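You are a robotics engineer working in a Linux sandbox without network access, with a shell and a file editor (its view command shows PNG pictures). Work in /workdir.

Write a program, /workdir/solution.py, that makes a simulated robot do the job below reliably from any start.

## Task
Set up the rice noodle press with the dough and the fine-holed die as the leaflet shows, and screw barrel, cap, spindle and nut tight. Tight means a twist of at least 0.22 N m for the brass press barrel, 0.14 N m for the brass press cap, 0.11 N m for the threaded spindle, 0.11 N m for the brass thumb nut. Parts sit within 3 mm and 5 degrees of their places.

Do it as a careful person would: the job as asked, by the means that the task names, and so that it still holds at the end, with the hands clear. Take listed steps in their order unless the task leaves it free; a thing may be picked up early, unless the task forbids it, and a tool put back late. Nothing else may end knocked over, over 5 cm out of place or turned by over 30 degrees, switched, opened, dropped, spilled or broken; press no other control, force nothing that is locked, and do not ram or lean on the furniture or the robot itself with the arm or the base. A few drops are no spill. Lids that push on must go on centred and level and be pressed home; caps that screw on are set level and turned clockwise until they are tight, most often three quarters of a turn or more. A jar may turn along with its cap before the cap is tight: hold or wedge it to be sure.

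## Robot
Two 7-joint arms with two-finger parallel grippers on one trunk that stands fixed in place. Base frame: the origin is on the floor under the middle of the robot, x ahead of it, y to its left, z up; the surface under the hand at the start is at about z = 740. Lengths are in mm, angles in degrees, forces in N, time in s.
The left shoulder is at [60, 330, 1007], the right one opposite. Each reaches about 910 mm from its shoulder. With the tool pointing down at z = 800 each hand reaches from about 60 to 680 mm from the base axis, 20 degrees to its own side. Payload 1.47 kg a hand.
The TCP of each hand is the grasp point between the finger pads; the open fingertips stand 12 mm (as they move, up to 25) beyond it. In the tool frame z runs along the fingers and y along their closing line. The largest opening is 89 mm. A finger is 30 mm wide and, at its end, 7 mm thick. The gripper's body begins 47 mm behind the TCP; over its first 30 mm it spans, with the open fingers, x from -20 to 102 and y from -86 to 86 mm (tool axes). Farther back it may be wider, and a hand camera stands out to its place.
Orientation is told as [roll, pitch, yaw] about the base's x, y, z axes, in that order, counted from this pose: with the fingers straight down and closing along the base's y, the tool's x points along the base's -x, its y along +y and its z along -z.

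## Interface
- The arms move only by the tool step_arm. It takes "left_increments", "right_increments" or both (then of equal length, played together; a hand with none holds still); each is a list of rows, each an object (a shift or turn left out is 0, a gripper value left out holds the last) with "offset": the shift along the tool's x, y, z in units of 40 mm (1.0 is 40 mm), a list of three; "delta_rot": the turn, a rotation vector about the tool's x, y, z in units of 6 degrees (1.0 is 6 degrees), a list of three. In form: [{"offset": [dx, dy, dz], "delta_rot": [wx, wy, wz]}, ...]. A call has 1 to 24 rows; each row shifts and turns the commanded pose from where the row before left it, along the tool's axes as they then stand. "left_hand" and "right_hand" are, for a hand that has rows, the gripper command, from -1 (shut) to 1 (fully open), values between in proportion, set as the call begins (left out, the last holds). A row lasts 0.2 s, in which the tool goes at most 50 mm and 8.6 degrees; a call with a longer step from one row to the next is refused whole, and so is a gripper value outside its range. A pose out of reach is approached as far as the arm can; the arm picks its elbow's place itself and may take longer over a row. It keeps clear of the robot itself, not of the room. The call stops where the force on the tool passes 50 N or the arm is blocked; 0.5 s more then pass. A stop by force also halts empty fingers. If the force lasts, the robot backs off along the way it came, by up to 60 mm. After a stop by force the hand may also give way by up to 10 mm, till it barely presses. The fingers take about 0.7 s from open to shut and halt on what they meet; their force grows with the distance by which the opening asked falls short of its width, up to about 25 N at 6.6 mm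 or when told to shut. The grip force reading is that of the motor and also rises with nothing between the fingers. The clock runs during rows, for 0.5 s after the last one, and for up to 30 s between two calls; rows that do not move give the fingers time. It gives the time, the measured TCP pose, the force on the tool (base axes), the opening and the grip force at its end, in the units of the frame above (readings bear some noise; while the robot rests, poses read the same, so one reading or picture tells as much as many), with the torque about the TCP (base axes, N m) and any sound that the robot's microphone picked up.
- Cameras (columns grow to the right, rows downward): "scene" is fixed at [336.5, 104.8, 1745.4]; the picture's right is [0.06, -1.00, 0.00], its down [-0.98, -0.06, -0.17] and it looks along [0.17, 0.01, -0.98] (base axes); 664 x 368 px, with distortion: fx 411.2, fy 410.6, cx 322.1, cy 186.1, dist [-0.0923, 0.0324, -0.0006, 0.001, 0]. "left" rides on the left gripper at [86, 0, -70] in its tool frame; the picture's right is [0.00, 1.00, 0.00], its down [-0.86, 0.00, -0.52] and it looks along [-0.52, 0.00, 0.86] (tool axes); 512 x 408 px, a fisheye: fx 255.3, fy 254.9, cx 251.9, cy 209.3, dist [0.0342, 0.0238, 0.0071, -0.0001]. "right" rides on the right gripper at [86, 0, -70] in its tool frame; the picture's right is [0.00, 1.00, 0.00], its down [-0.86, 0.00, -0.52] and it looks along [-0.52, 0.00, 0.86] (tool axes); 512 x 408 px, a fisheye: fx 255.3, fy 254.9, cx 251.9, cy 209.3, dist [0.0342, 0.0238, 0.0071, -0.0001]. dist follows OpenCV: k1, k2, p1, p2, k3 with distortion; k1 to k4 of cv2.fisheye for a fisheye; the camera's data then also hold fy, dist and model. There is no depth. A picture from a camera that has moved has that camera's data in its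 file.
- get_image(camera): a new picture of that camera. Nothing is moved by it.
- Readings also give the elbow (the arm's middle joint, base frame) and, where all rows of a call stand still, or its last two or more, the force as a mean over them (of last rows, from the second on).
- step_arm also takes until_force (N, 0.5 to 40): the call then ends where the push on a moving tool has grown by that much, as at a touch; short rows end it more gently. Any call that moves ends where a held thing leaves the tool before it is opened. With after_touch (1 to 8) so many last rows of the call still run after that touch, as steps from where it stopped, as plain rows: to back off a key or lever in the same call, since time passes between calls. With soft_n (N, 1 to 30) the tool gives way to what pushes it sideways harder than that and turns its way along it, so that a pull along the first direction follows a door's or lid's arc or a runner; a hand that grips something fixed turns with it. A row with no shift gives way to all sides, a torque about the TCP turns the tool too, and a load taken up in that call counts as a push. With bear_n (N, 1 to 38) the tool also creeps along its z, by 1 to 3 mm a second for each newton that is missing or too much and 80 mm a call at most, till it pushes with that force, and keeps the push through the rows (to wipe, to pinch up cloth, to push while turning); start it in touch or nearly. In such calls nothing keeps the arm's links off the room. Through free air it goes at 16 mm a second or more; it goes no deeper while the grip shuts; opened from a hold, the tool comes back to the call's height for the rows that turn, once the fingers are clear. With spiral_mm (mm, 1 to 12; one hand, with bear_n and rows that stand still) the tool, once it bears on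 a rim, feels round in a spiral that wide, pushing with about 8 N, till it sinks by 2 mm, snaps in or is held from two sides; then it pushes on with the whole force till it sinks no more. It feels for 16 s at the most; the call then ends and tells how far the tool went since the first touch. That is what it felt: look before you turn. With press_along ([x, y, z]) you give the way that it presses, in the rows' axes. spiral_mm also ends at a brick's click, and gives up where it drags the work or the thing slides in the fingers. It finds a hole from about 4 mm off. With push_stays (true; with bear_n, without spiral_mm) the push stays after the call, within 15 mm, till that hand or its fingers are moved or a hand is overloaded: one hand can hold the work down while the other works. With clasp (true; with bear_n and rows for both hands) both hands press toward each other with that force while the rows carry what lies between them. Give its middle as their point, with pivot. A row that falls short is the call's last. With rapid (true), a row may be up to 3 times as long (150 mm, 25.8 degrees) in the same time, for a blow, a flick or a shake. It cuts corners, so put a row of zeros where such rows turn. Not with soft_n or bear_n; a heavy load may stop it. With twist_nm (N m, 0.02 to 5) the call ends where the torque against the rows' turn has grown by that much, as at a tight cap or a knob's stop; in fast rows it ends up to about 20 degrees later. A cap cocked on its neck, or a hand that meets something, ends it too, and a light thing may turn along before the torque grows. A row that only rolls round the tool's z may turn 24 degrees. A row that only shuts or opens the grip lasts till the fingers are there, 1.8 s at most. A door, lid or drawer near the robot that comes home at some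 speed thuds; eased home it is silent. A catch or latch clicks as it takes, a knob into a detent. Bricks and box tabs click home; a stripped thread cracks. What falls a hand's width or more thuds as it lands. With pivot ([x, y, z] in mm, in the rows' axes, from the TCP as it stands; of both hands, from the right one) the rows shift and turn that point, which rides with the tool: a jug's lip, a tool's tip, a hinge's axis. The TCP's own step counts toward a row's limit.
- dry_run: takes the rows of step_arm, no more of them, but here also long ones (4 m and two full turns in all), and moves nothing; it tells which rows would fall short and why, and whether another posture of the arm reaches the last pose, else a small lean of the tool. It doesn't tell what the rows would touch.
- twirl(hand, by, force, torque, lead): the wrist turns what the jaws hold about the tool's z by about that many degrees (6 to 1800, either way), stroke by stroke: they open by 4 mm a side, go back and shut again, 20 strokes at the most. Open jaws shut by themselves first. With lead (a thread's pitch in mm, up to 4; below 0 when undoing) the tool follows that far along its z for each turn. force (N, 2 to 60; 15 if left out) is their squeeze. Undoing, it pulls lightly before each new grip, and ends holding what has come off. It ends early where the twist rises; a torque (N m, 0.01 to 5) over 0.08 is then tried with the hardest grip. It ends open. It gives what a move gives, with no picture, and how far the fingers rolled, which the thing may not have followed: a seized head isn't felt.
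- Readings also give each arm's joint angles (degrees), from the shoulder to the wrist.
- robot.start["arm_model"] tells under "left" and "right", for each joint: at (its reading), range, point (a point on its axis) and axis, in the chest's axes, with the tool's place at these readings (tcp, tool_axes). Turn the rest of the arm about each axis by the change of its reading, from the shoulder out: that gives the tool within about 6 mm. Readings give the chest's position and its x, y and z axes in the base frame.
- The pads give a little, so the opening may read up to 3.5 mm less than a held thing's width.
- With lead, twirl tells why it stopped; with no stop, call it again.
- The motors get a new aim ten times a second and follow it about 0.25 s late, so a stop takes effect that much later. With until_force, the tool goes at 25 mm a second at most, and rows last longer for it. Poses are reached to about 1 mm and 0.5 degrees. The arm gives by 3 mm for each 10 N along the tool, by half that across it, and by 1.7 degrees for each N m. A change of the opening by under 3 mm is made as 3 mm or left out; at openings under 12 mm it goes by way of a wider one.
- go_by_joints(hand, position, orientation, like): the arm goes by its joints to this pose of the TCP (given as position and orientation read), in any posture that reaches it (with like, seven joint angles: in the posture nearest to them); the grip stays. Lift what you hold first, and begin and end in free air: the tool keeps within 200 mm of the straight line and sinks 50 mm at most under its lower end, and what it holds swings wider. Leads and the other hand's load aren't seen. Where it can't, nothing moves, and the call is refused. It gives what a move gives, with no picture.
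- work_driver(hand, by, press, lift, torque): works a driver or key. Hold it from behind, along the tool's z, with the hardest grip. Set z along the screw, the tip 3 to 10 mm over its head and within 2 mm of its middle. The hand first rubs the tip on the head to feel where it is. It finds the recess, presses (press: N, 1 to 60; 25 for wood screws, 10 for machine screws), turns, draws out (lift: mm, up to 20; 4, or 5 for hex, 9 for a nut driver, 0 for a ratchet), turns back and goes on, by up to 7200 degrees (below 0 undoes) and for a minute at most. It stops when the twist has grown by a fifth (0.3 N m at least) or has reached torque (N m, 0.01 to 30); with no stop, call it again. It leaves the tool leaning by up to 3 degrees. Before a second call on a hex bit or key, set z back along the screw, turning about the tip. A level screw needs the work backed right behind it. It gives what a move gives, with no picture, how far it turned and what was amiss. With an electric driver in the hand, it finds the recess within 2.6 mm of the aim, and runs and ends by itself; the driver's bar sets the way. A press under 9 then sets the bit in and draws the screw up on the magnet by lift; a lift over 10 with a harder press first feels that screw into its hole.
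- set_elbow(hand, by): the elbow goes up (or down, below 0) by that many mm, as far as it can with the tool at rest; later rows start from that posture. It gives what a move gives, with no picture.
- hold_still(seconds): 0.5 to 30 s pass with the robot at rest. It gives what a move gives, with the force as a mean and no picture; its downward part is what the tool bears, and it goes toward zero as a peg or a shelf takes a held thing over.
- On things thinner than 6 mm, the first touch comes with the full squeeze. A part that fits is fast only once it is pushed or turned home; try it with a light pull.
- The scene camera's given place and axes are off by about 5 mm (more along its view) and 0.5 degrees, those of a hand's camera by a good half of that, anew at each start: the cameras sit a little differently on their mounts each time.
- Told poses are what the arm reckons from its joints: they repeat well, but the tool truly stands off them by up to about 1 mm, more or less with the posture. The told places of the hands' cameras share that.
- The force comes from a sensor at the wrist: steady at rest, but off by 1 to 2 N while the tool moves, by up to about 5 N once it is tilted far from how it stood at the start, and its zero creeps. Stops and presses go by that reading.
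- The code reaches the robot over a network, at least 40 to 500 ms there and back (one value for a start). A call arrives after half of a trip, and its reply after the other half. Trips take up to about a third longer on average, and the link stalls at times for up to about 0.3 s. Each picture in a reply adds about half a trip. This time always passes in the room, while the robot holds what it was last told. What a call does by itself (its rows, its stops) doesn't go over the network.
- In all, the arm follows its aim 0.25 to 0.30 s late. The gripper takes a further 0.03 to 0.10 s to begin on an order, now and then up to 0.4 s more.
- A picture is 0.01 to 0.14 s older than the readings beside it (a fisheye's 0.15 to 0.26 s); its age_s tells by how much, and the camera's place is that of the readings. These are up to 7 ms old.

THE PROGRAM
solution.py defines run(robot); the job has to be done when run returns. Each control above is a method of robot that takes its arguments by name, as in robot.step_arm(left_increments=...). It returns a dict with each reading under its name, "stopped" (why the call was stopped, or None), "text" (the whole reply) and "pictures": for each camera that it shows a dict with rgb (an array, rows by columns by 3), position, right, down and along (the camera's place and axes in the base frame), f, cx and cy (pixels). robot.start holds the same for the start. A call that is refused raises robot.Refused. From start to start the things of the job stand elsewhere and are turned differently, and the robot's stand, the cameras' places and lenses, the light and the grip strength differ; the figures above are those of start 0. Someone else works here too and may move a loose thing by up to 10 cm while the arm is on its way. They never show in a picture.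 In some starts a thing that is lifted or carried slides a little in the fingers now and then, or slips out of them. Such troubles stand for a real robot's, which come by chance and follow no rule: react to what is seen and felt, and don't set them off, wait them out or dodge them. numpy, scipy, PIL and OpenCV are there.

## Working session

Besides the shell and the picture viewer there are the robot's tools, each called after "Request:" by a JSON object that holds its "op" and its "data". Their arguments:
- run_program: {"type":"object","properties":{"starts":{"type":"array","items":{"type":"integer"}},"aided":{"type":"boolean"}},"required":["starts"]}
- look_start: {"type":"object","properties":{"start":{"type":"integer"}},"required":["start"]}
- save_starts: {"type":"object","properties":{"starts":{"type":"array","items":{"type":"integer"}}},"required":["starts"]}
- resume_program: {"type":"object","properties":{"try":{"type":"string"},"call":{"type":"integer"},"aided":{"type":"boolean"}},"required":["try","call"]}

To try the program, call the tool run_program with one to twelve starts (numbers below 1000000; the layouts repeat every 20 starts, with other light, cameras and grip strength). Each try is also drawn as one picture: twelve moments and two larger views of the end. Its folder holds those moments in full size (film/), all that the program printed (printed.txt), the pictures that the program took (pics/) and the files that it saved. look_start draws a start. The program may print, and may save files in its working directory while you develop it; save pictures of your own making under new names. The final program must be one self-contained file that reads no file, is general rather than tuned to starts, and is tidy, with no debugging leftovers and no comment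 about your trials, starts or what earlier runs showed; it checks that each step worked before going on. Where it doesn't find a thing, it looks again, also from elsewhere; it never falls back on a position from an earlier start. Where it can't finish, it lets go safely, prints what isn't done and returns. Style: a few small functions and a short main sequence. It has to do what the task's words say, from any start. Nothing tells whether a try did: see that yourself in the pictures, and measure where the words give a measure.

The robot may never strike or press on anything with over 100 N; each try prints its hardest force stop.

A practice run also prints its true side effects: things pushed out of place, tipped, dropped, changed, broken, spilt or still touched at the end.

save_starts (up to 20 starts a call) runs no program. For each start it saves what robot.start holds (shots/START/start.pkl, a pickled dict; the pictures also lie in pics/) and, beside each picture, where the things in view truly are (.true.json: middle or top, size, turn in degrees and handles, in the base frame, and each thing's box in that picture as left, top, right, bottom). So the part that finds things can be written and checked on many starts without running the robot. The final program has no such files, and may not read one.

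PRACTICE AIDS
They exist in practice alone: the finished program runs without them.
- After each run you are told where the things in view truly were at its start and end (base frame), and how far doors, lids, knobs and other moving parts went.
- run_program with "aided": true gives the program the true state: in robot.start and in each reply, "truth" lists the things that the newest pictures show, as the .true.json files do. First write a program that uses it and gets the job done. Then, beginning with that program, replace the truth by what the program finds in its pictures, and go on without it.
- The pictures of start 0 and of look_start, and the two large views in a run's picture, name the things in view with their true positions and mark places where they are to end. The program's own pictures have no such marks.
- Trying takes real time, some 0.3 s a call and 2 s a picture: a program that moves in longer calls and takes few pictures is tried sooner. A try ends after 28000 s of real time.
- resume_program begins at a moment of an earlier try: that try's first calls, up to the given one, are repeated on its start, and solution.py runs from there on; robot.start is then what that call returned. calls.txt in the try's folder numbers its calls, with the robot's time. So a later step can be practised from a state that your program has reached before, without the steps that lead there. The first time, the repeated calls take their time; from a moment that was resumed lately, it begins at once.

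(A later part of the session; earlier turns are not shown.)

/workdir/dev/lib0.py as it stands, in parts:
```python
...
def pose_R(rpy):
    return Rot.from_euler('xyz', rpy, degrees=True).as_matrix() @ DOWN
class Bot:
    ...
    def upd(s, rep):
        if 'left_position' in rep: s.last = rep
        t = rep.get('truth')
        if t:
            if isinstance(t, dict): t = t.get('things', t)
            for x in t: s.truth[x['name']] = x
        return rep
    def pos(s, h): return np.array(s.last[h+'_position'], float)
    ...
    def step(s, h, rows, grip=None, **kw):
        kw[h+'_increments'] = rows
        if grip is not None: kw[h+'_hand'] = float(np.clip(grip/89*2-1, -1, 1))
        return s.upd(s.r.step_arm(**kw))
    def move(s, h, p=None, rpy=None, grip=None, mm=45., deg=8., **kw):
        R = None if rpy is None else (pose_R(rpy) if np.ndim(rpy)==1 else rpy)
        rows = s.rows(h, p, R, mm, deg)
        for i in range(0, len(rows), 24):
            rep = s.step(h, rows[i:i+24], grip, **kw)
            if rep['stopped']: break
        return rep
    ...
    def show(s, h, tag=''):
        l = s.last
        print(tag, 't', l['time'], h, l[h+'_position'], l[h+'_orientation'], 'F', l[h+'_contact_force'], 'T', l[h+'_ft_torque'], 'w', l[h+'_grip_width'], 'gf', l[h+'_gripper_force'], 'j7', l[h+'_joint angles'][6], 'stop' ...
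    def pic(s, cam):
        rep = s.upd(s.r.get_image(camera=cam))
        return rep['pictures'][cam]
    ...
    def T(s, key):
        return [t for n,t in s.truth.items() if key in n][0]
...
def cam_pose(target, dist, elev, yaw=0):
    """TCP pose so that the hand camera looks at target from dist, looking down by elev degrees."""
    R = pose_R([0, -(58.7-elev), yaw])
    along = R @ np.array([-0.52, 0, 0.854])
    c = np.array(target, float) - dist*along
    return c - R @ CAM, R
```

View /workdir/tmp/a.png

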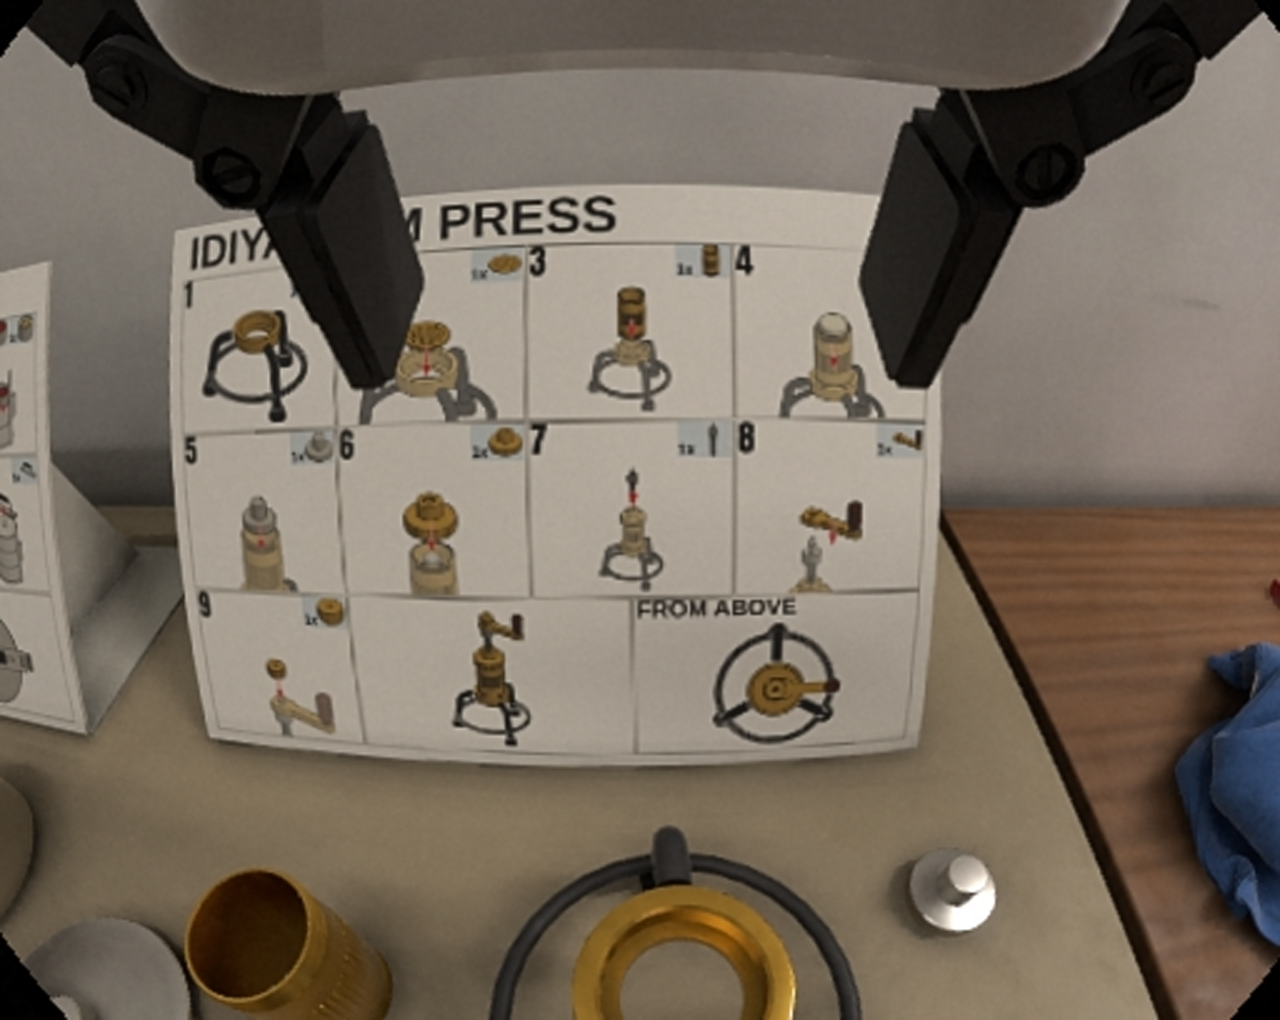

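```bash
cd /workdir; cat dev/lib0.py > solution.py; cat >> solution.py <<'EOF'
def run(robot):
    b = Bot(robot)
    h='left'
    b.move('right',[330,-350,1100],[0,0,0])
    for tg,d,e in (([851,240,900],190,15),([851,80,900],190,15),([820,120,820],190,30)):
        p,R=cam_pose(tg,d,e)
        rep=b.move(h,p,R)
        print(p); b.show(h)
        b.pic(h)
    b.move(h,[500,200,1000],[0,0,0])
    for key,z,d,e,yaw in (('stand',830,130,59,0),('stand',830,150,88,0),('barrel',800,150,45,0),('roll',780,150,55,0),('fine',763,130,88,0),('fine',763,140,50,0),('spindle',820,150,35,-60),('spindle',835,130,88,0),('crank',750,150,88,0),('crank',760,150,50,0)):
        c=b.T(key)['centre']
        p,R=cam_pose([c[0],c[1],z],d,e,yaw)
        b.move(h,[p[0],p[1],950],R)
        b.move(h,p,R); print(key,p); b.show(h); b.pic(h)
        b.move(h,[p[0],p[1],950],R)
    b.move('left',[330,400,1100],[0,0,0])
    h='right'
    for key,z,d,e,yaw in (('cap',760,130,50,0),('cap',770,130,88,0),('piston',755,140,50,0),('nut',747,130,55,0),('nut',747,120,88,0)):
        c=b.T(key)['centre']
        p,R=cam_pose([c[0],c[1],z],d,e,yaw)
        b.move(h,[p[0],p[1],950],R)
        b.move(h,p,R); print(key,p); b.show(h); b.pic(h)
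        b.move(h,[p[0],p[1],950],R)
EOF
cat > dev/mont.py <<'EOF'
import cv2,sys,glob,numpy as np
def mont(files,out,cols=3,sc=1.0,rot=True,crop=None):
    ims=[]
    for f in files:
        im=cv2.imread(f)
        if crop: im=im[crop[1]:crop[3],crop[0]:crop[2]]
        if rot and 'scene' not in f: im=cv2.rotate(im,cv2.ROTATE_180)
        im=cv2.resize(im,None,fx=sc,fy=sc,interpolation=cv2.INTER_CUBIC)
        cv2.putText(im,f.split('/')[-1][:-4],(3,14),0,0.5,(0,255,255),1)
        ims.append(im)
    H=max(i.shape[0] for i in ims);W=max(i.shape[1] for i in ims)
    ims=[cv2.copyMakeBorder(i,0,H-i.shape[0],0,W-i.shape[1],0) for i in ims]
    while len(ims)%cols: ims.append(ims[0]*0)
    cv2.imwrite(out,np.vstack([np.hstack(ims[j:j+cols]) for j in range(0,len(ims),cols)]))
if __name__=='__main__':
    crop=None
    a=sys.argv[1:]
    if a[0].startswith('crop='): crop=list(map(int,a[0][5:].split(','))); a=a[1:]
    mont(a[2:],'tmp/a.png',int(a[0]),float(a[1]),crop=crop)
EOF
```

```text
(no output)
```

Request:
{"op": "run_program", "data": {"starts": [0], "aided": true}}

```text
start 0: the program ran to its end; ended at 90 s after 69 calls; force stops 0; side effects: none; picture: runs/003_start0/film.png
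truly, at the start (base frame, mm): three-legged press stand middle [625.0, 89.0, 787.0], turned -87.0 degrees; fine-holed die middle [380.0, 205.0, 763.0], turned 85.0 degrees; rice dough roll middle [480.0, 137.0, 771.0], turned 93.0 degrees; steel piston middle [672.0, -47.0, 755.0], turned -137.0 degrees; press crank middle [490.0, 27.0, 765.0], turned -97.0 degrees; brass press barrel middle [625.0, 240.0, 785.0], turned 24.0 degrees; brass press cap middle [562.0, -47.0, 757.0], turned -11.0 degrees; threaded spindle middle [366.0, 44.0, 796.0], turned 85.0 degrees; brass thumb nut middle [449.0, -106.0, 747.0], turned 103.0 degrees; tiffin spoon middle [392.0, 368.0, 811.0], turned -90.0 degrees; tiffin fork middle [456.0, 368.0, 811.0], turned -90.0 degrees; star die middle [387.0, 287.0, 763.0], turned 85.0 degrees; wide-holed die middle [373.0, 123.0, 763.0], turned 85.0 degrees; wooden die board middle [377.0, 169.0, 758.0], turned -95.0 degrees; wooden cutlery block middle [424.0, 370.0, 758.0], turned -90.0 degrees; small steel saucer middle [480.0, 137.0, 745.0], turned 93.0 degrees
truly, at the end (base frame, mm): three-legged press stand middle [625.0, 89.0, 787.0], turned -87.0 degrees; fine-holed die middle [380.0, 205.0, 763.0], turned 85.0 degrees; rice dough roll middle [480.0, 137.0, 771.0], turned 93.0 degrees; steel piston middle [672.0, -47.0, 755.0], turned -137.0 degrees; press crank middle [490.0, 27.0, 765.0], turned -97.0 degrees; brass press barrel middle [625.0, 240.0, 785.0], turned 24.0 degrees; brass press cap middle [562.0, -47.0, 757.0], turned -11.0 degrees; threaded spindle middle [366.0, 44.0, 796.0], turned 85.0 degrees; brass thumb nut middle [449.0, -106.0, 747.0], turned 103.0 degrees; tiffin spoon middle [392.0, 368.0, 811.0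], turned -90.0 degrees; folded blue t-shirt middle [439.0, -337.0, 771.0], turned -89.0 degrees; folded blue t-shirt middle [449.0, -333.0, 750.0], turned -91.0 degrees; tiffin fork middle [456.0, 368.0, 811.0], turned -90.0 degrees; wide-holed die middle [373.0, 123.0, 763.0], turned 85.0 degrees; small steel saucer middle [480.0, 137.0, 745.0], turned 93.0 degrees; blue t-shirt middle [684.0, -308.0, 768.0], its own corners (two of the hem, then the upper outer ends) [[621.0, -290.0, 742.0], [650.0, -377.0, 742.0], [680.0, -404.0, 741.0], [640.0, -226.0, 741.0]], the middle of its top edge [784.0, -329.0, 742.0], 20% lying open
7 gf 0.0 j7 -133.9 stop None 
stand [660.40967463  89.         876.75216511]
 t 19.6 left [648.7, 89.6, 947.0] [-0.3, 10.3, 0.0] F [-0.2, -0.1, -0.2] T [0.02, -0.01, 0.02] w 88.7 gf 0.0 j7 -137.1 stop None 
barrel [619.01209667 240.         858.34170904]
 t 23.4 left [618.8, 239.3, 858.0] [0.1, -13.9, -0.3] F [0.2, -0.3, 0.2] T [0.05, 0.02, 0.01] w 88.7 gf 0.0 j7 -124.4 stop None 
roll [484.23399784 137.         838.49515589]
 t 27.6 left [483.1, 137.6, 838.9] [0.0, -3.6, -0.1] F [-0.2, -0.3, 0.1] T [0.02, -0.02, 0.01] w 88.7 gf 0.1 j7 -107.0 stop None 
fine [416.12054278 205.         789.76764444]
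 t 32.1 left [415.3, 204.8, 788.6] [0.2, 29.3, 0.1] F [-0.3, 0.1, -0.2] T [0.0, -0.03, 0.02] w 88.7 gf 0.1 j7 -118.7 stop None 
fine [385.55163305 205.         813.98639986]
 t 37.8 left [385.4, 205.7, 813.7] [0.2, -8.6, -0.1] F [0.1, 0.0, 0.3] T [-0.01, 0.03, 0.0] w 88.7 gf 0.1 j7 -102.6 stop None 
spindle [357.98606746  57.88053833 876.41557889]
 t 43.4 left [359.2, 58.2, 877.7] [-0.1, -23.8, -59.8] F [0.3, -0.4, 0.0] T [0.04, 0.04, 0.01] w 88.7 gf 0.1 j7 -147.0 stop None 
spindle [402.12054278  44.         861.76764444]
 t 49.2 left [401.9, 43.8, 861.1] [-0.1, 29.5, -0.1] F [-0.4, -0.2, -0.2] T [0.03, -0.04, 0.0] w 88.7 gf 0.1 j7 -108.3 stop None 
crank [525.40967463  27.         796.75216511]
 t 53.3 left [525.5, 27.0, 796.7] [-0.2, 29.4, -0.1] F [-0.4, -0.1, 0.0] T [0.01, -0.04, 0.01] w 88.7 gf 0.0 j7 -122.4 stop None 
crank [489.11969744  27.         818.64158139]
 t 57.9 left [488.7, 26.6, 817.7] [-0.2, -8.7, -0.2] F [-0.2, -0.3, 0.5] T [0.01, -0.01, 0.0] w 88.7 gf 0.0 j7 -96.7 stop None 
cap [573.98356867 -47.         803.33121833]
 t 67.7 right [573.9, -47.0, 802.3] [-0.1, -8.4, -0.1] F [0.2, -0.1, 0.0] T [0.03, 0.02, 0.0] w 88.7 gf 0.0 j7 -154.0 stop None 
cap [598.12054278 -47.         796.76764444]
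 t 73.4 right [595.7, -45.9, 797.6] [0.2, 29.2, 0.1] F [-0.4, 0.2, 0.3] T [-0.02, -0.08, 0.02] w 88.7 gf 0.0 j7 -158.4 stop None 
piston [677.55163305 -47.         805.98639986]
 t 77.8 right [678.1, -46.2, 807.0] [0.2, -9.0, -0.2] F [0.0, 0.1, -0.6] T [0.0, -0.02, 0.0] w 88.7 gf 0.0 j7 -153.5 stop None 
nut [ 464.71453209 -106.          789.12189313]
 t 82.5 right [465.0, -106.1, 790.6] [0.1, -3.7, -0.2] F [0.0, -0.1, 0.1] T [0.04, -0.01, 0.01] w 88.7 gf 0.0 j7 -148.2 stop None 
nut [ 485.47597686 -106.          763.77538411]
 t 87.7 right [484.8, -106.4, 762.4] [0.1, 29.4, 0.0] F [-0.8, 0.4, 0.5] T [-0.04, -0.14, 0.02] w 88.7 gf 0.0 j7 -165.6 stop None
```

```bash
cd /workdir; head -8 runs/003_start0/printed.txt; F=($(ls runs/003_start0/pics/*.png | tail -n +4)); echo ${F[@]}; python3 dev/mont.py 2 1.6 ${F[@]:0:4}; cp tmp/a.png tmp/b.png;  python3 dev/mont.py crop=126,90,386,330 4 1.7 ${F[@]:4:14}
```

```text
[778.00520929 240.         957.85765402]
 t 5.4 left [777.9, 241.0, 958.7] [0.1, -43.6, 0.1] F [0.3, 0.2, 0.5] T [-0.02, 0.09, -0.01] w 88.7 gf 0.1 j7 -121.8 stop None 
[778.00520929  80.         957.85765402]
 t 7.7 left [778.0, 80.8, 957.9] [0.1, -43.9, -0.1] F [0.4, -0.3, 0.4] T [0.02, 0.08, 0.04] w 88.7 gf 0.1 j7 -111.9 stop None 
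[764.46710923 120.         894.7786443 ]
 t 9.7 left [764.7, 118.5, 894.5] [-0.3, -28.5, 0.0] F [0.3, 0.0, 0.4] T [-0.01, 0.06, 0.0] w 88.7 gf 0.1 j7 -126.3 stop None 
stand [643.61452701  89.         870.92309597]
 t 16.5 left [643.9, 88.0, 871.4] [0.1, 0.4, 0.0] F [-0.1, -0.1, -0.1] T [0.01, -0.02, 0.0] w 88.7 gf 0.0 j7 -133.9 stop None 
runs/003_start0/pics/004_left.png runs/003_start0/pics/006_left.png runs/003_start0/pics/008_left.png runs/003_start0/pics/013_left.png runs/003_start0/pics/018_left.png runs/003_start0/pics/023_left.png runs/003_start0/pics/027_left.png runs/003_start0/pics/032_left.png runs/003_start0/pics/037_left.png runs/003_start0/pics/042_left.png runs/003_start0/pics/047_left.png runs/003_start0/pics/052_left.png runs/003_start0/pics/056_left.png runs/003_start0/pics/063_right.png runs/003_start0/pics/068_right.png runs/003_start0/pics/073_right.png runs/003_start0/pics/077_right.png runs/003_start0/pics/082_right.png
```

View /workdir/tmp/b.png

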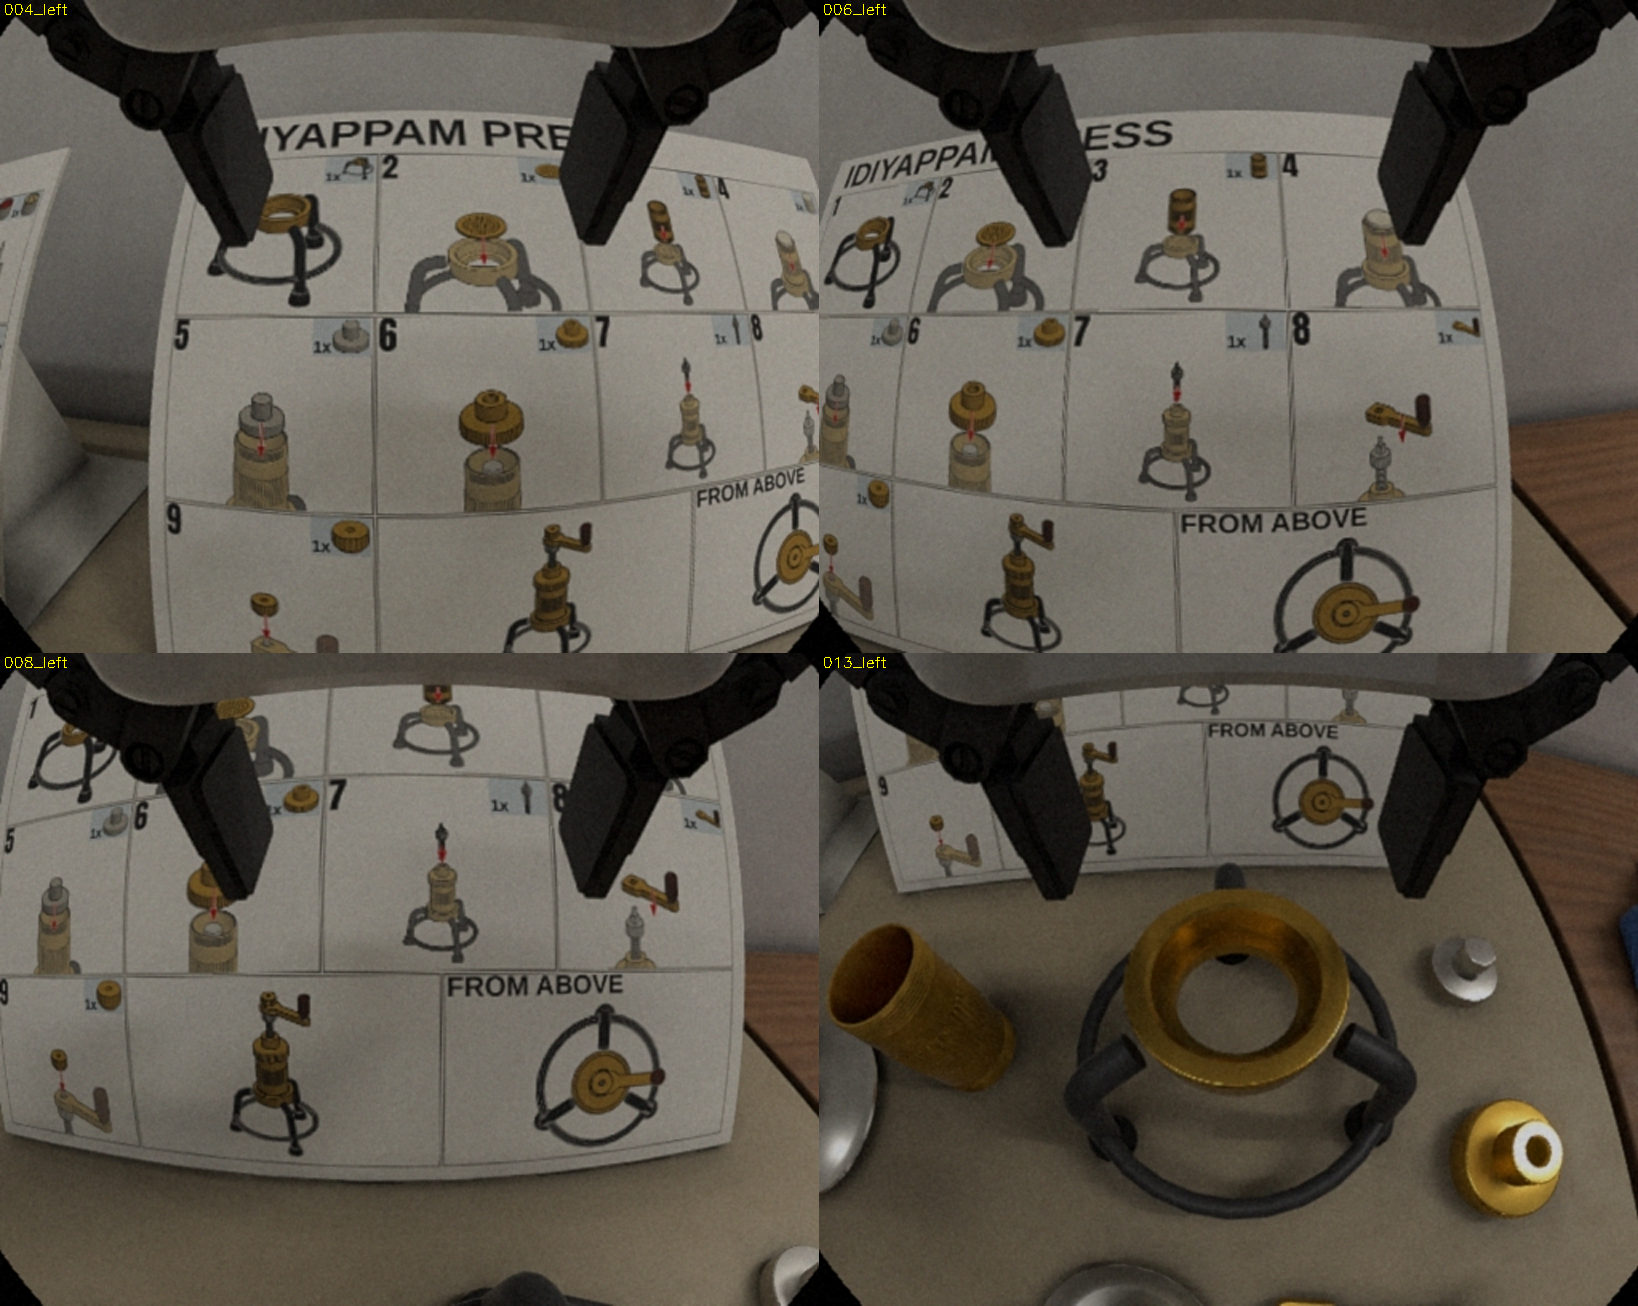

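View /workdir/tmp/a.png

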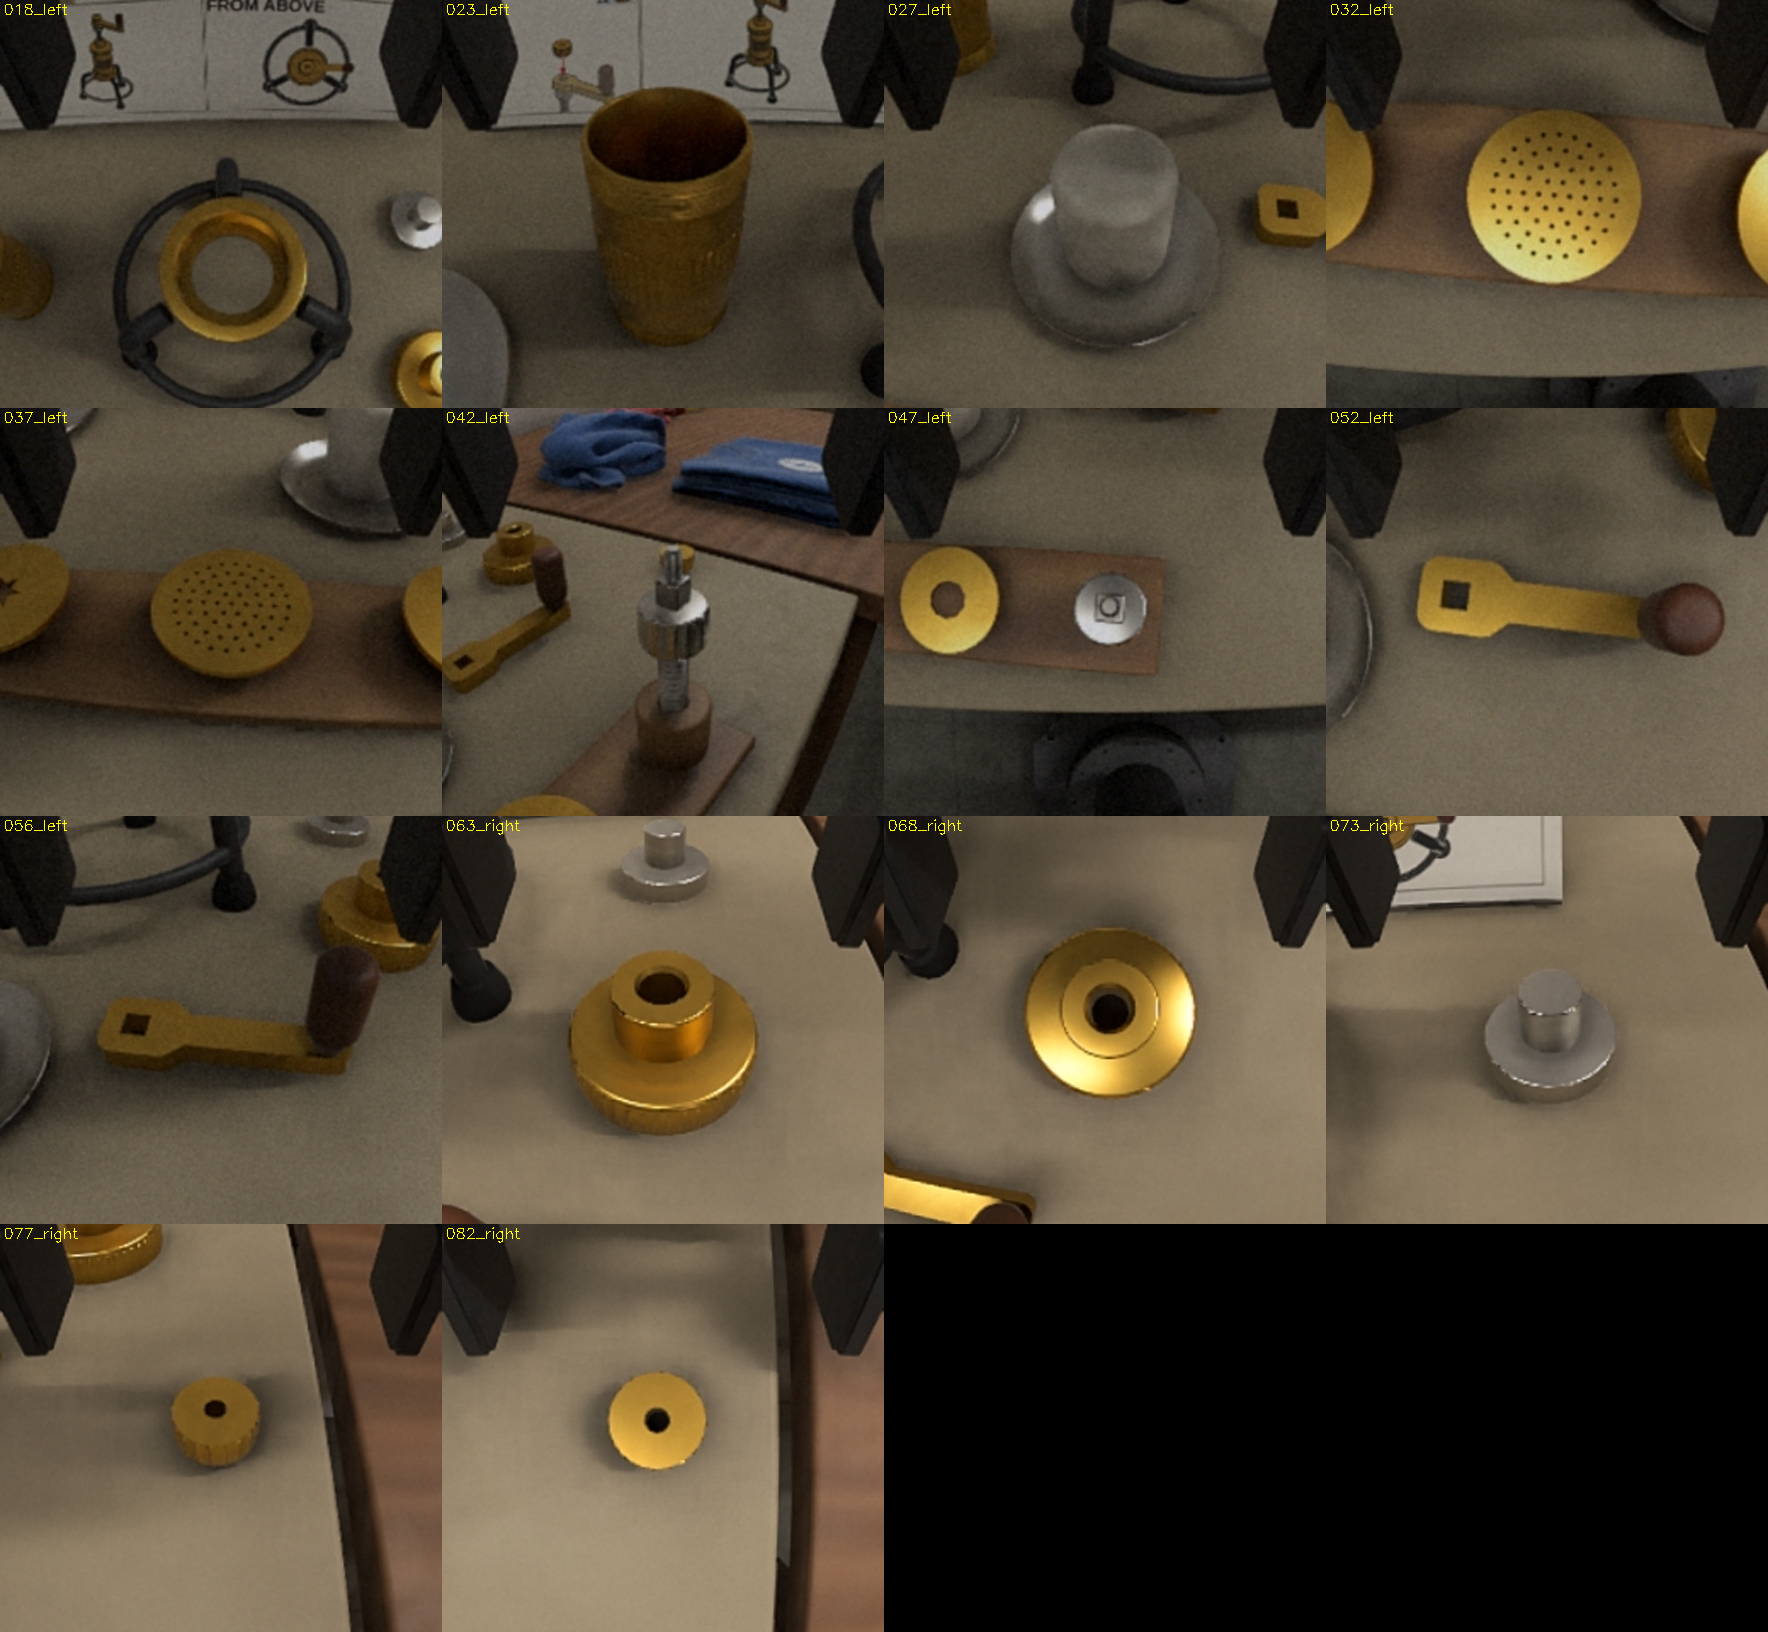

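```bash
cd /workdir; cat > dev/cam.py <<'EOF'
import numpy as np, cv2, json
def load(path):
    d=json.load(open(path.replace('.png','.json')))
    d={k:(np.array(v,float) if isinstance(v,list) else v) for k,v in d.items()}
    d['rgb']=cv2.imread(path)[:,:,::-1].copy(); return d
def axes(p):
    M=np.array([p['right'],p['down'],p['along']]); U,_,V=np.linalg.svd(M); return U@V
def project(p,X):
    X=np.asarray(X,float); q=(X-p['position'])@axes(p).T
    k=p['dist']
    if p['model']=='fisheye':
        r=np.hypot(q[...,0],q[...,1]); th=np.arctan2(r,q[...,2]); t2=th*th
        s=th*(1+t2*(k[0]+t2*(k[1]+t2*(k[2]+t2*k[3]))))/np.maximum(r,1e-9)
        x,y=q[...,0]*s,q[...,1]*s
    else:
        a,b=q[...,0]/q[...,2],q[...,1]/q[...,2]; r2=a*a+b*b; s=1+r2*(k[0]+r2*(k[1]+r2*k[4]))
        x=a*s+2*k[2]*a*b+k[3]*(r2+2*a*a); y=b*s+k[2]*(r2+2*b*b)+2*k[3]*a*b
    return np.stack([x*p['f']+p['cx'],y*p['fy']+p['cy']],-1)
def plane(p,c,half,res,ex=(0,-1,0),ey=(-1,0,0)):
    u=np.arange(-half,half+1e-6,res); U,V=np.meshgrid(u,u)
    X=np.array(c,float)+U[...,None]*np.array(ex,float)+V[...,None]*np.array(ey,float)
    m=project(p,X).astype(np.float32)
    return cv2.remap(p['rgb'],m[...,0],m[...,1],cv2.INTER_CUBIC)
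def grid(im,half,res,step=5):
    im=im.copy(); ov=im.copy()
    for v in np.arange(-half,half+1,step):
        i=int(round((v+half)/res)); col=(0,255,255) if v==0 else (0,255,0) if v%10==0 else (0,120,0)
        cv2.line(ov,(i,0),(i,im.shape[0]),col,1); cv2.line(ov,(0,i),(im.shape[1],i),col,1)
    return cv2.addWeighted(im,.7,ov,.3,0)
EOF
cat > tmp/m.py <<'EOF'
import sys; sys.path.insert(0,'dev')
from cam import *
D='runs/003_start0/pics/'
def v(f,c,half,side=False):
    p=load(D+f+'.png'); res=half/250
    kw={}
    if side:
        d=np.array(c)-p['position']; d[2]=0; d/=np.linalg.norm(d); kw=dict(ex=(d[1],-d[0],0),ey=(0,0,-1))
    im=plane(p,c,half,res,**kw); im=np.clip(im*1.4,0,255).astype(np.uint8)
    return grid(im,half,res)[:500,:500,::-1]
ims=[v('013_left',[625,89,834],50),v('018_left',[625,89,834],50),v('047_left',[366,44,830],20),v('042_left',[366,44,805],50,True),v('052_left',[490,27,748],50),v('063_right',[562,-47,774],20),v('077_right',[449,-106,755],20),v('023_left',[625,240,830],40),v('073_right',[672,-47,770],40)]
cv2.imwrite('tmp/a.png',np.vstack([np.hstack(ims[i:i+3]) for i in (0,3,6)]))
EOF
python3 tmp/m.py
```

```text
(no output)
```

View /workdir/tmp/a.png

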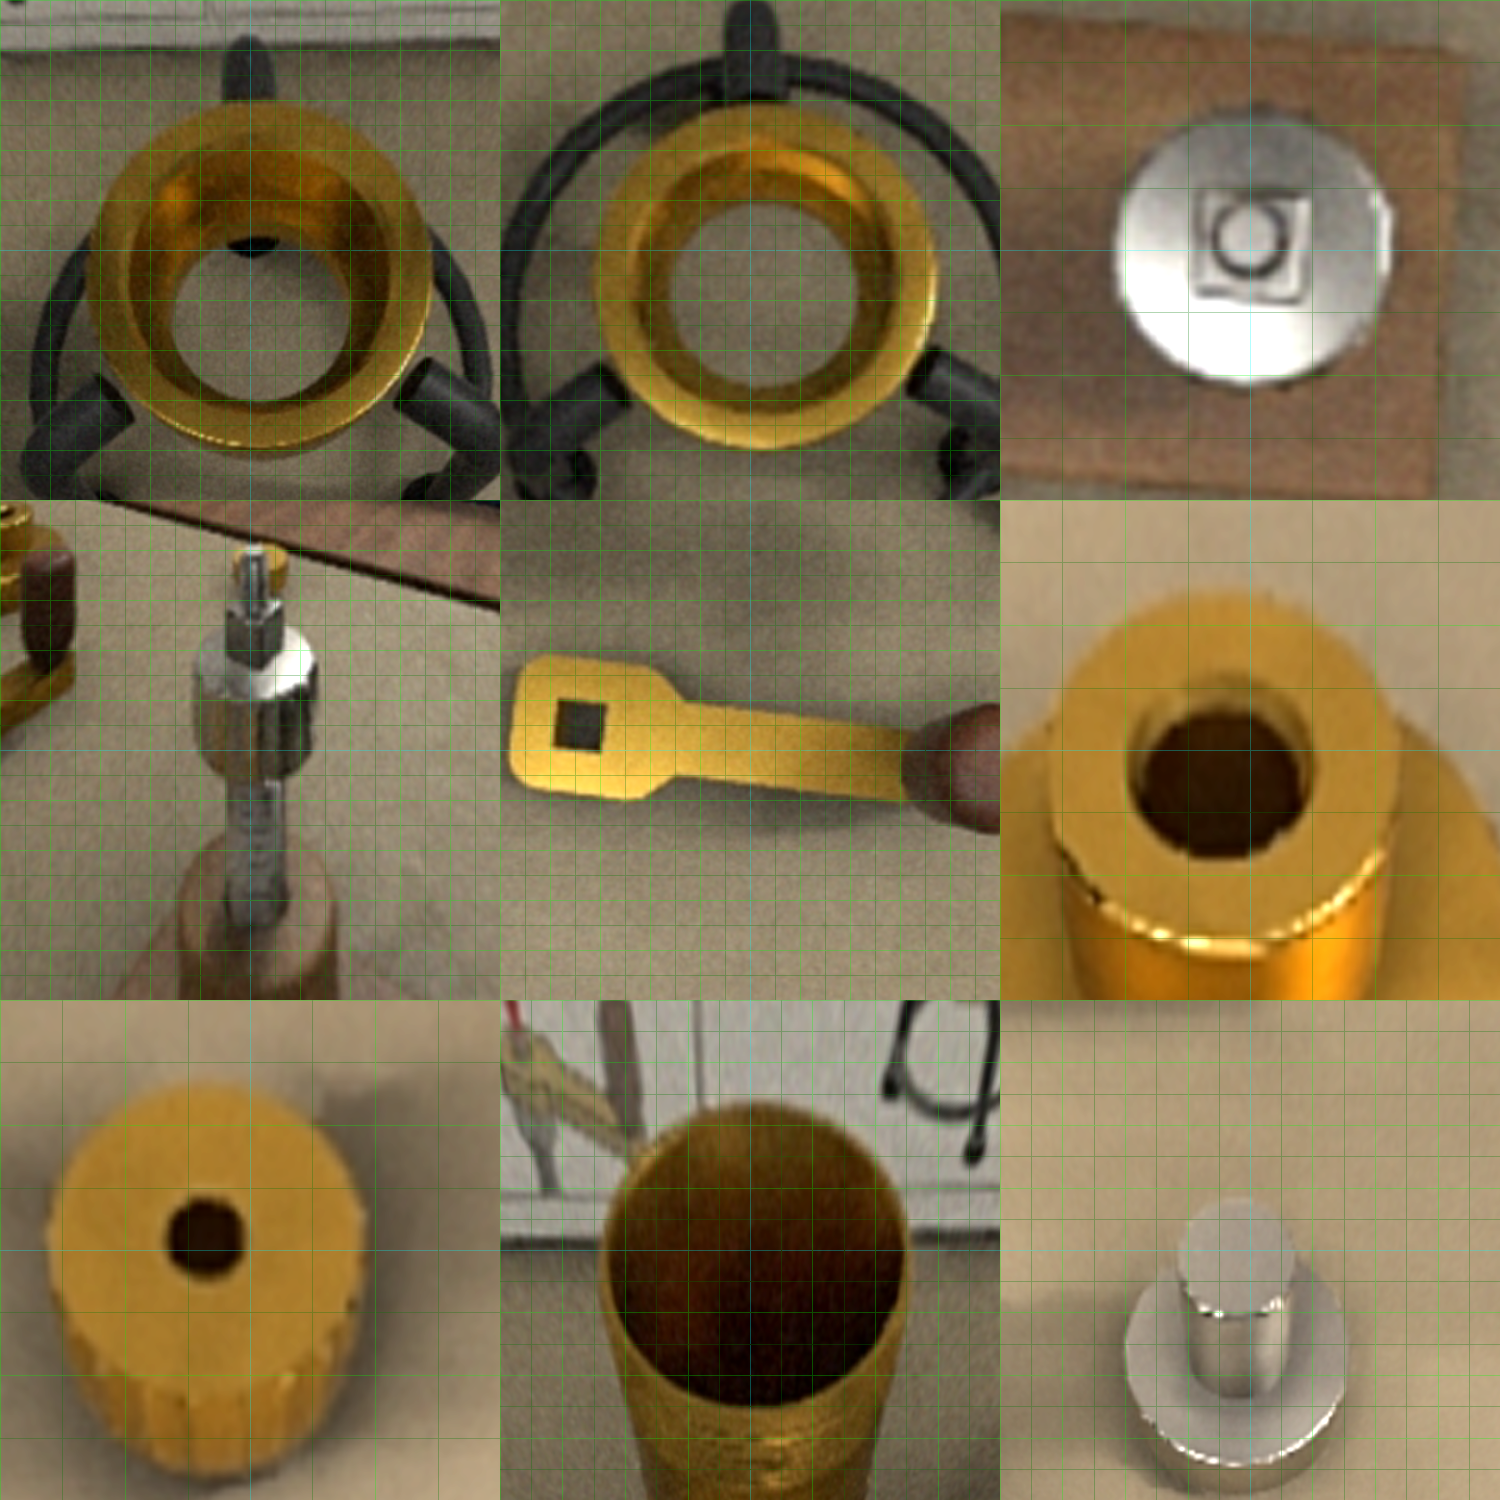

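```bash
cd /workdir; cat dev/lib0.py > solution.py; cat >> solution.py <<'EOF'
def run(robot):
    np.set_printoptions(precision=2,suppress=True)
    b = Bot(robot)
    h='left'
    b.move('right',[330,-350,1100],[0,0,0])
    def err(p,rpy): 
        return np.r_[b.pos(h)-p, np.degrees(Rot.from_matrix(b.R(h)@pose_R(rpy).T).as_rotvec())]
    for p in ([520,120,950],[600,60,900]):
        b.move(h,p,[0,0,0]); print('move',err(p,[0,0,0]))
        for i in range(3):
            b.step(h,[{}]); print('zero',err(p,[0,0,0]))
        for i in range(4):
            b.move(h,p,[0,0,0]); print('corr',err(p,[0,0,0]))
        for i in range(5):
            b.step(h,[{'offset':[0,0.2/40,0]}]); print('+.2y',err(p,[0,0,0]))
    c=np.array([620.5,88.8,0])
    for dx,dy,z,yaw in ((0,0,880,-30),(0,0,880,30),(0,0,880,90),(0,0,880,150),(-20,0,960,150),(-20,0,960,90),(-20,0,960,30),(-20,0,960,-30)):
        b.move(h,c+[dx,dy,z],[0,0,yaw]); b.show(h); b.pic(h)
    p,R=cam_pose([620.5,88.8,820],140,20,30); b.move(h,p,R); b.pic(h)
    print(b.last['text'][-400:])
EOF
```

```text
(no output)
```

Request:
{"op": "run_program", "data": {"starts": [0], "aided": true}}

```text
start 0: the program ran to its end; ended at 46 s after 45 calls; force stops 0; side effects: none; picture: runs/004_start0/film.png
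truly, at the start (base frame, mm): three-legged press stand middle [625.0, 89.0, 787.0], turned -87.0 degrees; fine-holed die middle [380.0, 205.0, 763.0], turned 85.0 degrees; rice dough roll middle [480.0, 137.0, 771.0], turned 93.0 degrees; steel piston middle [672.0, -47.0, 755.0], turned -137.0 degrees; press crank middle [490.0, 27.0, 765.0], turned -97.0 degrees; brass press barrel middle [625.0, 240.0, 785.0], turned 24.0 degrees; brass press cap middle [562.0, -47.0, 757.0], turned -11.0 degrees; threaded spindle middle [366.0, 44.0, 796.0], turned 85.0 degrees; brass thumb nut middle [449.0, -106.0, 747.0], turned 103.0 degrees; tiffin spoon middle [392.0, 368.0, 811.0], turned -90.0 degrees; tiffin fork middle [456.0, 368.0, 811.0], turned -90.0 degrees; star die middle [387.0, 287.0, 763.0], turned 85.0 degrees; wide-holed die middle [373.0, 123.0, 763.0], turned 85.0 degrees; wooden die board middle [377.0, 169.0, 758.0], turned -95.0 degrees; wooden cutlery block middle [424.0, 370.0, 758.0], turned -90.0 degrees; small steel saucer middle [480.0, 137.0, 745.0], turned 93.0 degrees
truly, at the end (base frame, mm): three-legged press stand middle [625.0, 89.0, 787.0], turned -87.0 degrees; fine-holed die middle [380.0, 205.0, 763.0], turned 85.0 degrees; rice dough roll middle [480.0, 137.0, 771.0], turned 93.0 degrees; steel piston middle [672.0, -47.0, 755.0], turned -137.0 degrees; press crank middle [490.0, 27.0, 765.0], turned -97.0 degrees; brass press barrel middle [625.0, 240.0, 785.0], turned 24.0 degrees; brass press cap middle [562.0, -47.0, 757.0], turned -11.0 degrees; threaded spindle middle [366.0, 44.0, 796.0], turned 85.0 degrees; brass thumb nut middle [449.0, -106.0, 747.0], turned 103.0 degrees; small steel saucer middle [480.0, 137.0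, 745.0], turned 93.0 degrees; wide-holed die middle [373.0, 123.0, 763.0], turned 85.0 degrees; leaflet middle [851.0, 159.0, 873.0], turned -89.0 degrees; wooden die board middle [377.0, 169.0, 758.0], turned -95.0 degrees; tiffin carrier lid middle [574.0, 360.0, 754.0], turned 90.0 degrees; star die middle [387.0, 287.0, 763.0], turned 85.0 degrees; tiffin fork middle [456.0, 368.0, 811.0], turned -90.0 degrees
move [0.8 0.2 0.5 0.1 0.  0.1]
zero [ 0.6  0.   0.6  0.  -0.1  0. ]
zero [ 0.6 -0.1  0.6  0.  -0.1  0. ]
zero [ 0.6  0.   0.6  0.  -0.1  0. ]
corr [-0.4 -0.1 -0.7  0.  -0.1  0. ]
corr [-0.5 -0.1  0.6  0.  -0.1  0. ]
corr [ 0.8 -0.4 -0.2  0.   0.4  0. ]
corr [-0.3  1.  -0.4  0.  -0.1  0. ]
+.2y [-0.3  0.8 -0.4  0.  -0.1  0. ]
+.2y [-0.2  0.8 -0.3  0.  -0.1  0. ]
+.2y [-0.3  0.8 -0.4  0.  -0.1  0. ]
+.2y [-0.6  1.7 -0.5  0.  -0.1  0. ]
+.2y [-0.5  1.8 -0.6  0.  -0.1  0. ]
move [ 0.4 -0.3 -0.4  0.1  0.   0. ]
zero [ 0.3 -0.1  0.   0.  -0.1  0. ]
zero [ 0.3 -0.1  0.   0.  -0.1  0. ]
zero [ 0.3 -0.1  0.   0.  -0.1  0. ]
corr [ 0.3 -0.1  0.   0.  -0.1  0. ]
corr [-0.4 -0.3  0.1  0.  -0.1  0. ]
corr [0.5 0.2 0.6 0.  0.4 0. ]
corr [-0.1  0.4 -0.3  0.  -0.1  0. ]
+.2y [-0.7  0.1  0.1  0.  -0.1  0. ]
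+.2y [-0.7  0.3  0.   0.  -0.1  0. ]
+.2y [-0.8  1.3 -0.2  0.  -0.1  0. ]
+.2y [-0.7  1.3 -0.2  0.  -0.1  0. ]
+.2y [-0.7  1.3 -0.2  0.  -0.1  0. ]
 t 27.8 left [620.5, 88.0, 880.3] [-0.1, -0.2, -30.2] F [-0.1, -0.2, 0.0] T [0.02, 0.01, 0.01] w 88.7 gf 0.1 j7 -160.1 stop None 
 t 30.1 left [620.7, 89.4, 880.2] [0.1, -0.1, 30.3] F [-0.2, -0.2, 0.1] T [0.02, -0.02, 0.01] w 88.7 gf 0.1 j7 -103.1 stop None 
 t 32.4 left [620.5, 89.3, 879.9] [0.2, 0.0, 90.1] F [0.0, 0.0, 0.0] T [-0.01, 0.0, 0.0] w 88.7 gf 0.0 j7 -46.3 stop None 
 t 34.8 left [620.5, 88.9, 879.8] [0.2, 0.0, 150.0] F [0.0, 0.3, 0.1] T [-0.05, 0.0, 0.01] w 88.7 gf 0.0 j7 13.7 stop None 
 t 36.0 left [600.6, 88.1, 959.5] [-0.4, 0.0, 150.0] F [0.0, 0.2, -0.5] T [-0.01, -0.01, 0.01] w 88.7 gf 0.0 j7 13.0 stop None 
 t 38.5 left [600.3, 88.9, 960.7] [0.1, 0.2, 89.8] F [-0.2, -0.1, 0.1] T [0.03, -0.02, 0.01] w 88.7 gf 0.1 j7 -43.5 stop None 
 t 40.8 left [600.2, 89.0, 960.2] [0.0, 0.2, 29.9] F [-0.1, 0.1, 0.1] T [-0.02, -0.01, 0.01] w 88.7 gf 0.0 j7 -99.3 stop None 
 t 43.1 left [600.6, 89.2, 960.7] [-0.1, -0.2, -29.9] F [0.2, 0.2, -0.1] T [-0.01, 0.02, 0.0] w 88.7 gf 0.0 j7 -155.6 stop None 
0]
right_contact_force: [0.0, -0.2, -0.2]
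right_ft_torque: [0.06, 0.0, 0.0]
right_grip_width: 88.7
right_gripper_force: 0.1
right_joint angles: [36.2, -45.8, -24.1, 128.4, -17.1, 94.4, -162.5]
right_elbow: [-69.9, -452.0, 1245.9]
left joints allow a turn about the tool's z of: [110.0, -240.0]
chest position: [-0.1, 0.1, 1007.0]
chest axes: [[1.0, 0.0, 0.0], [0.0, 1.0, -0.0001], [0.0, 0.0001, 1.0]]
```

```bash
cd /workdir; head -26 runs/004_start0/printed.txt; ls runs/004_start0/pics/*.png
```

```text
move [0.8 0.2 0.5 0.1 0.  0.1]
zero [ 0.6  0.   0.6  0.  -0.1  0. ]
zero [ 0.6 -0.1  0.6  0.  -0.1  0. ]
zero [ 0.6  0.   0.6  0.  -0.1  0. ]
corr [-0.4 -0.1 -0.7  0.  -0.1  0. ]
corr [-0.5 -0.1  0.6  0.  -0.1  0. ]
corr [ 0.8 -0.4 -0.2  0.   0.4  0. ]
corr [-0.3  1.  -0.4  0.  -0.1  0. ]
+.2y [-0.3  0.8 -0.4  0.  -0.1  0. ]
+.2y [-0.2  0.8 -0.3  0.  -0.1  0. ]
+.2y [-0.3  0.8 -0.4  0.  -0.1  0. ]
+.2y [-0.6  1.7 -0.5  0.  -0.1  0. ]
+.2y [-0.5  1.8 -0.6  0.  -0.1  0. ]
move [ 0.4 -0.3 -0.4  0.1  0.   0. ]
zero [ 0.3 -0.1  0.   0.  -0.1  0. ]
zero [ 0.3 -0.1  0.   0.  -0.1  0. ]
zero [ 0.3 -0.1  0.   0.  -0.1  0. ]
corr [ 0.3 -0.1  0.   0.  -0.1  0. ]
corr [-0.4 -0.3  0.1  0.  -0.1  0. ]
corr [0.5 0.2 0.6 0.  0.4 0. ]
corr [-0.1  0.4 -0.3  0.  -0.1  0. ]
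+.2y [-0.7  0.1  0.1  0.  -0.1  0. ]
+.2y [-0.7  0.3  0.   0.  -0.1  0. ]
+.2y [-0.8  1.3 -0.2  0.  -0.1  0. ]
+.2y [-0.7  1.3 -0.2  0.  -0.1  0. ]
+.2y [-0.7  1.3 -0.2  0.  -0.1  0. ]
runs/004_start0/pics/000_left.png
runs/004_start0/pics/000_right.png
runs/004_start0/pics/000_scene.png
runs/004_start0/pics/034_left.png
runs/004_start0/pics/036_left.png
runs/004_start0/pics/039_left.png
runs/004_start0/pics/041_left.png
runs/004_start0/pics/043_left.png
runs/004_start0/pics/046_left.png
runs/004_start0/pics/048_left.png
runs/004_start0/pics/050_left.png
runs/004_start0/pics/053_left.png
```

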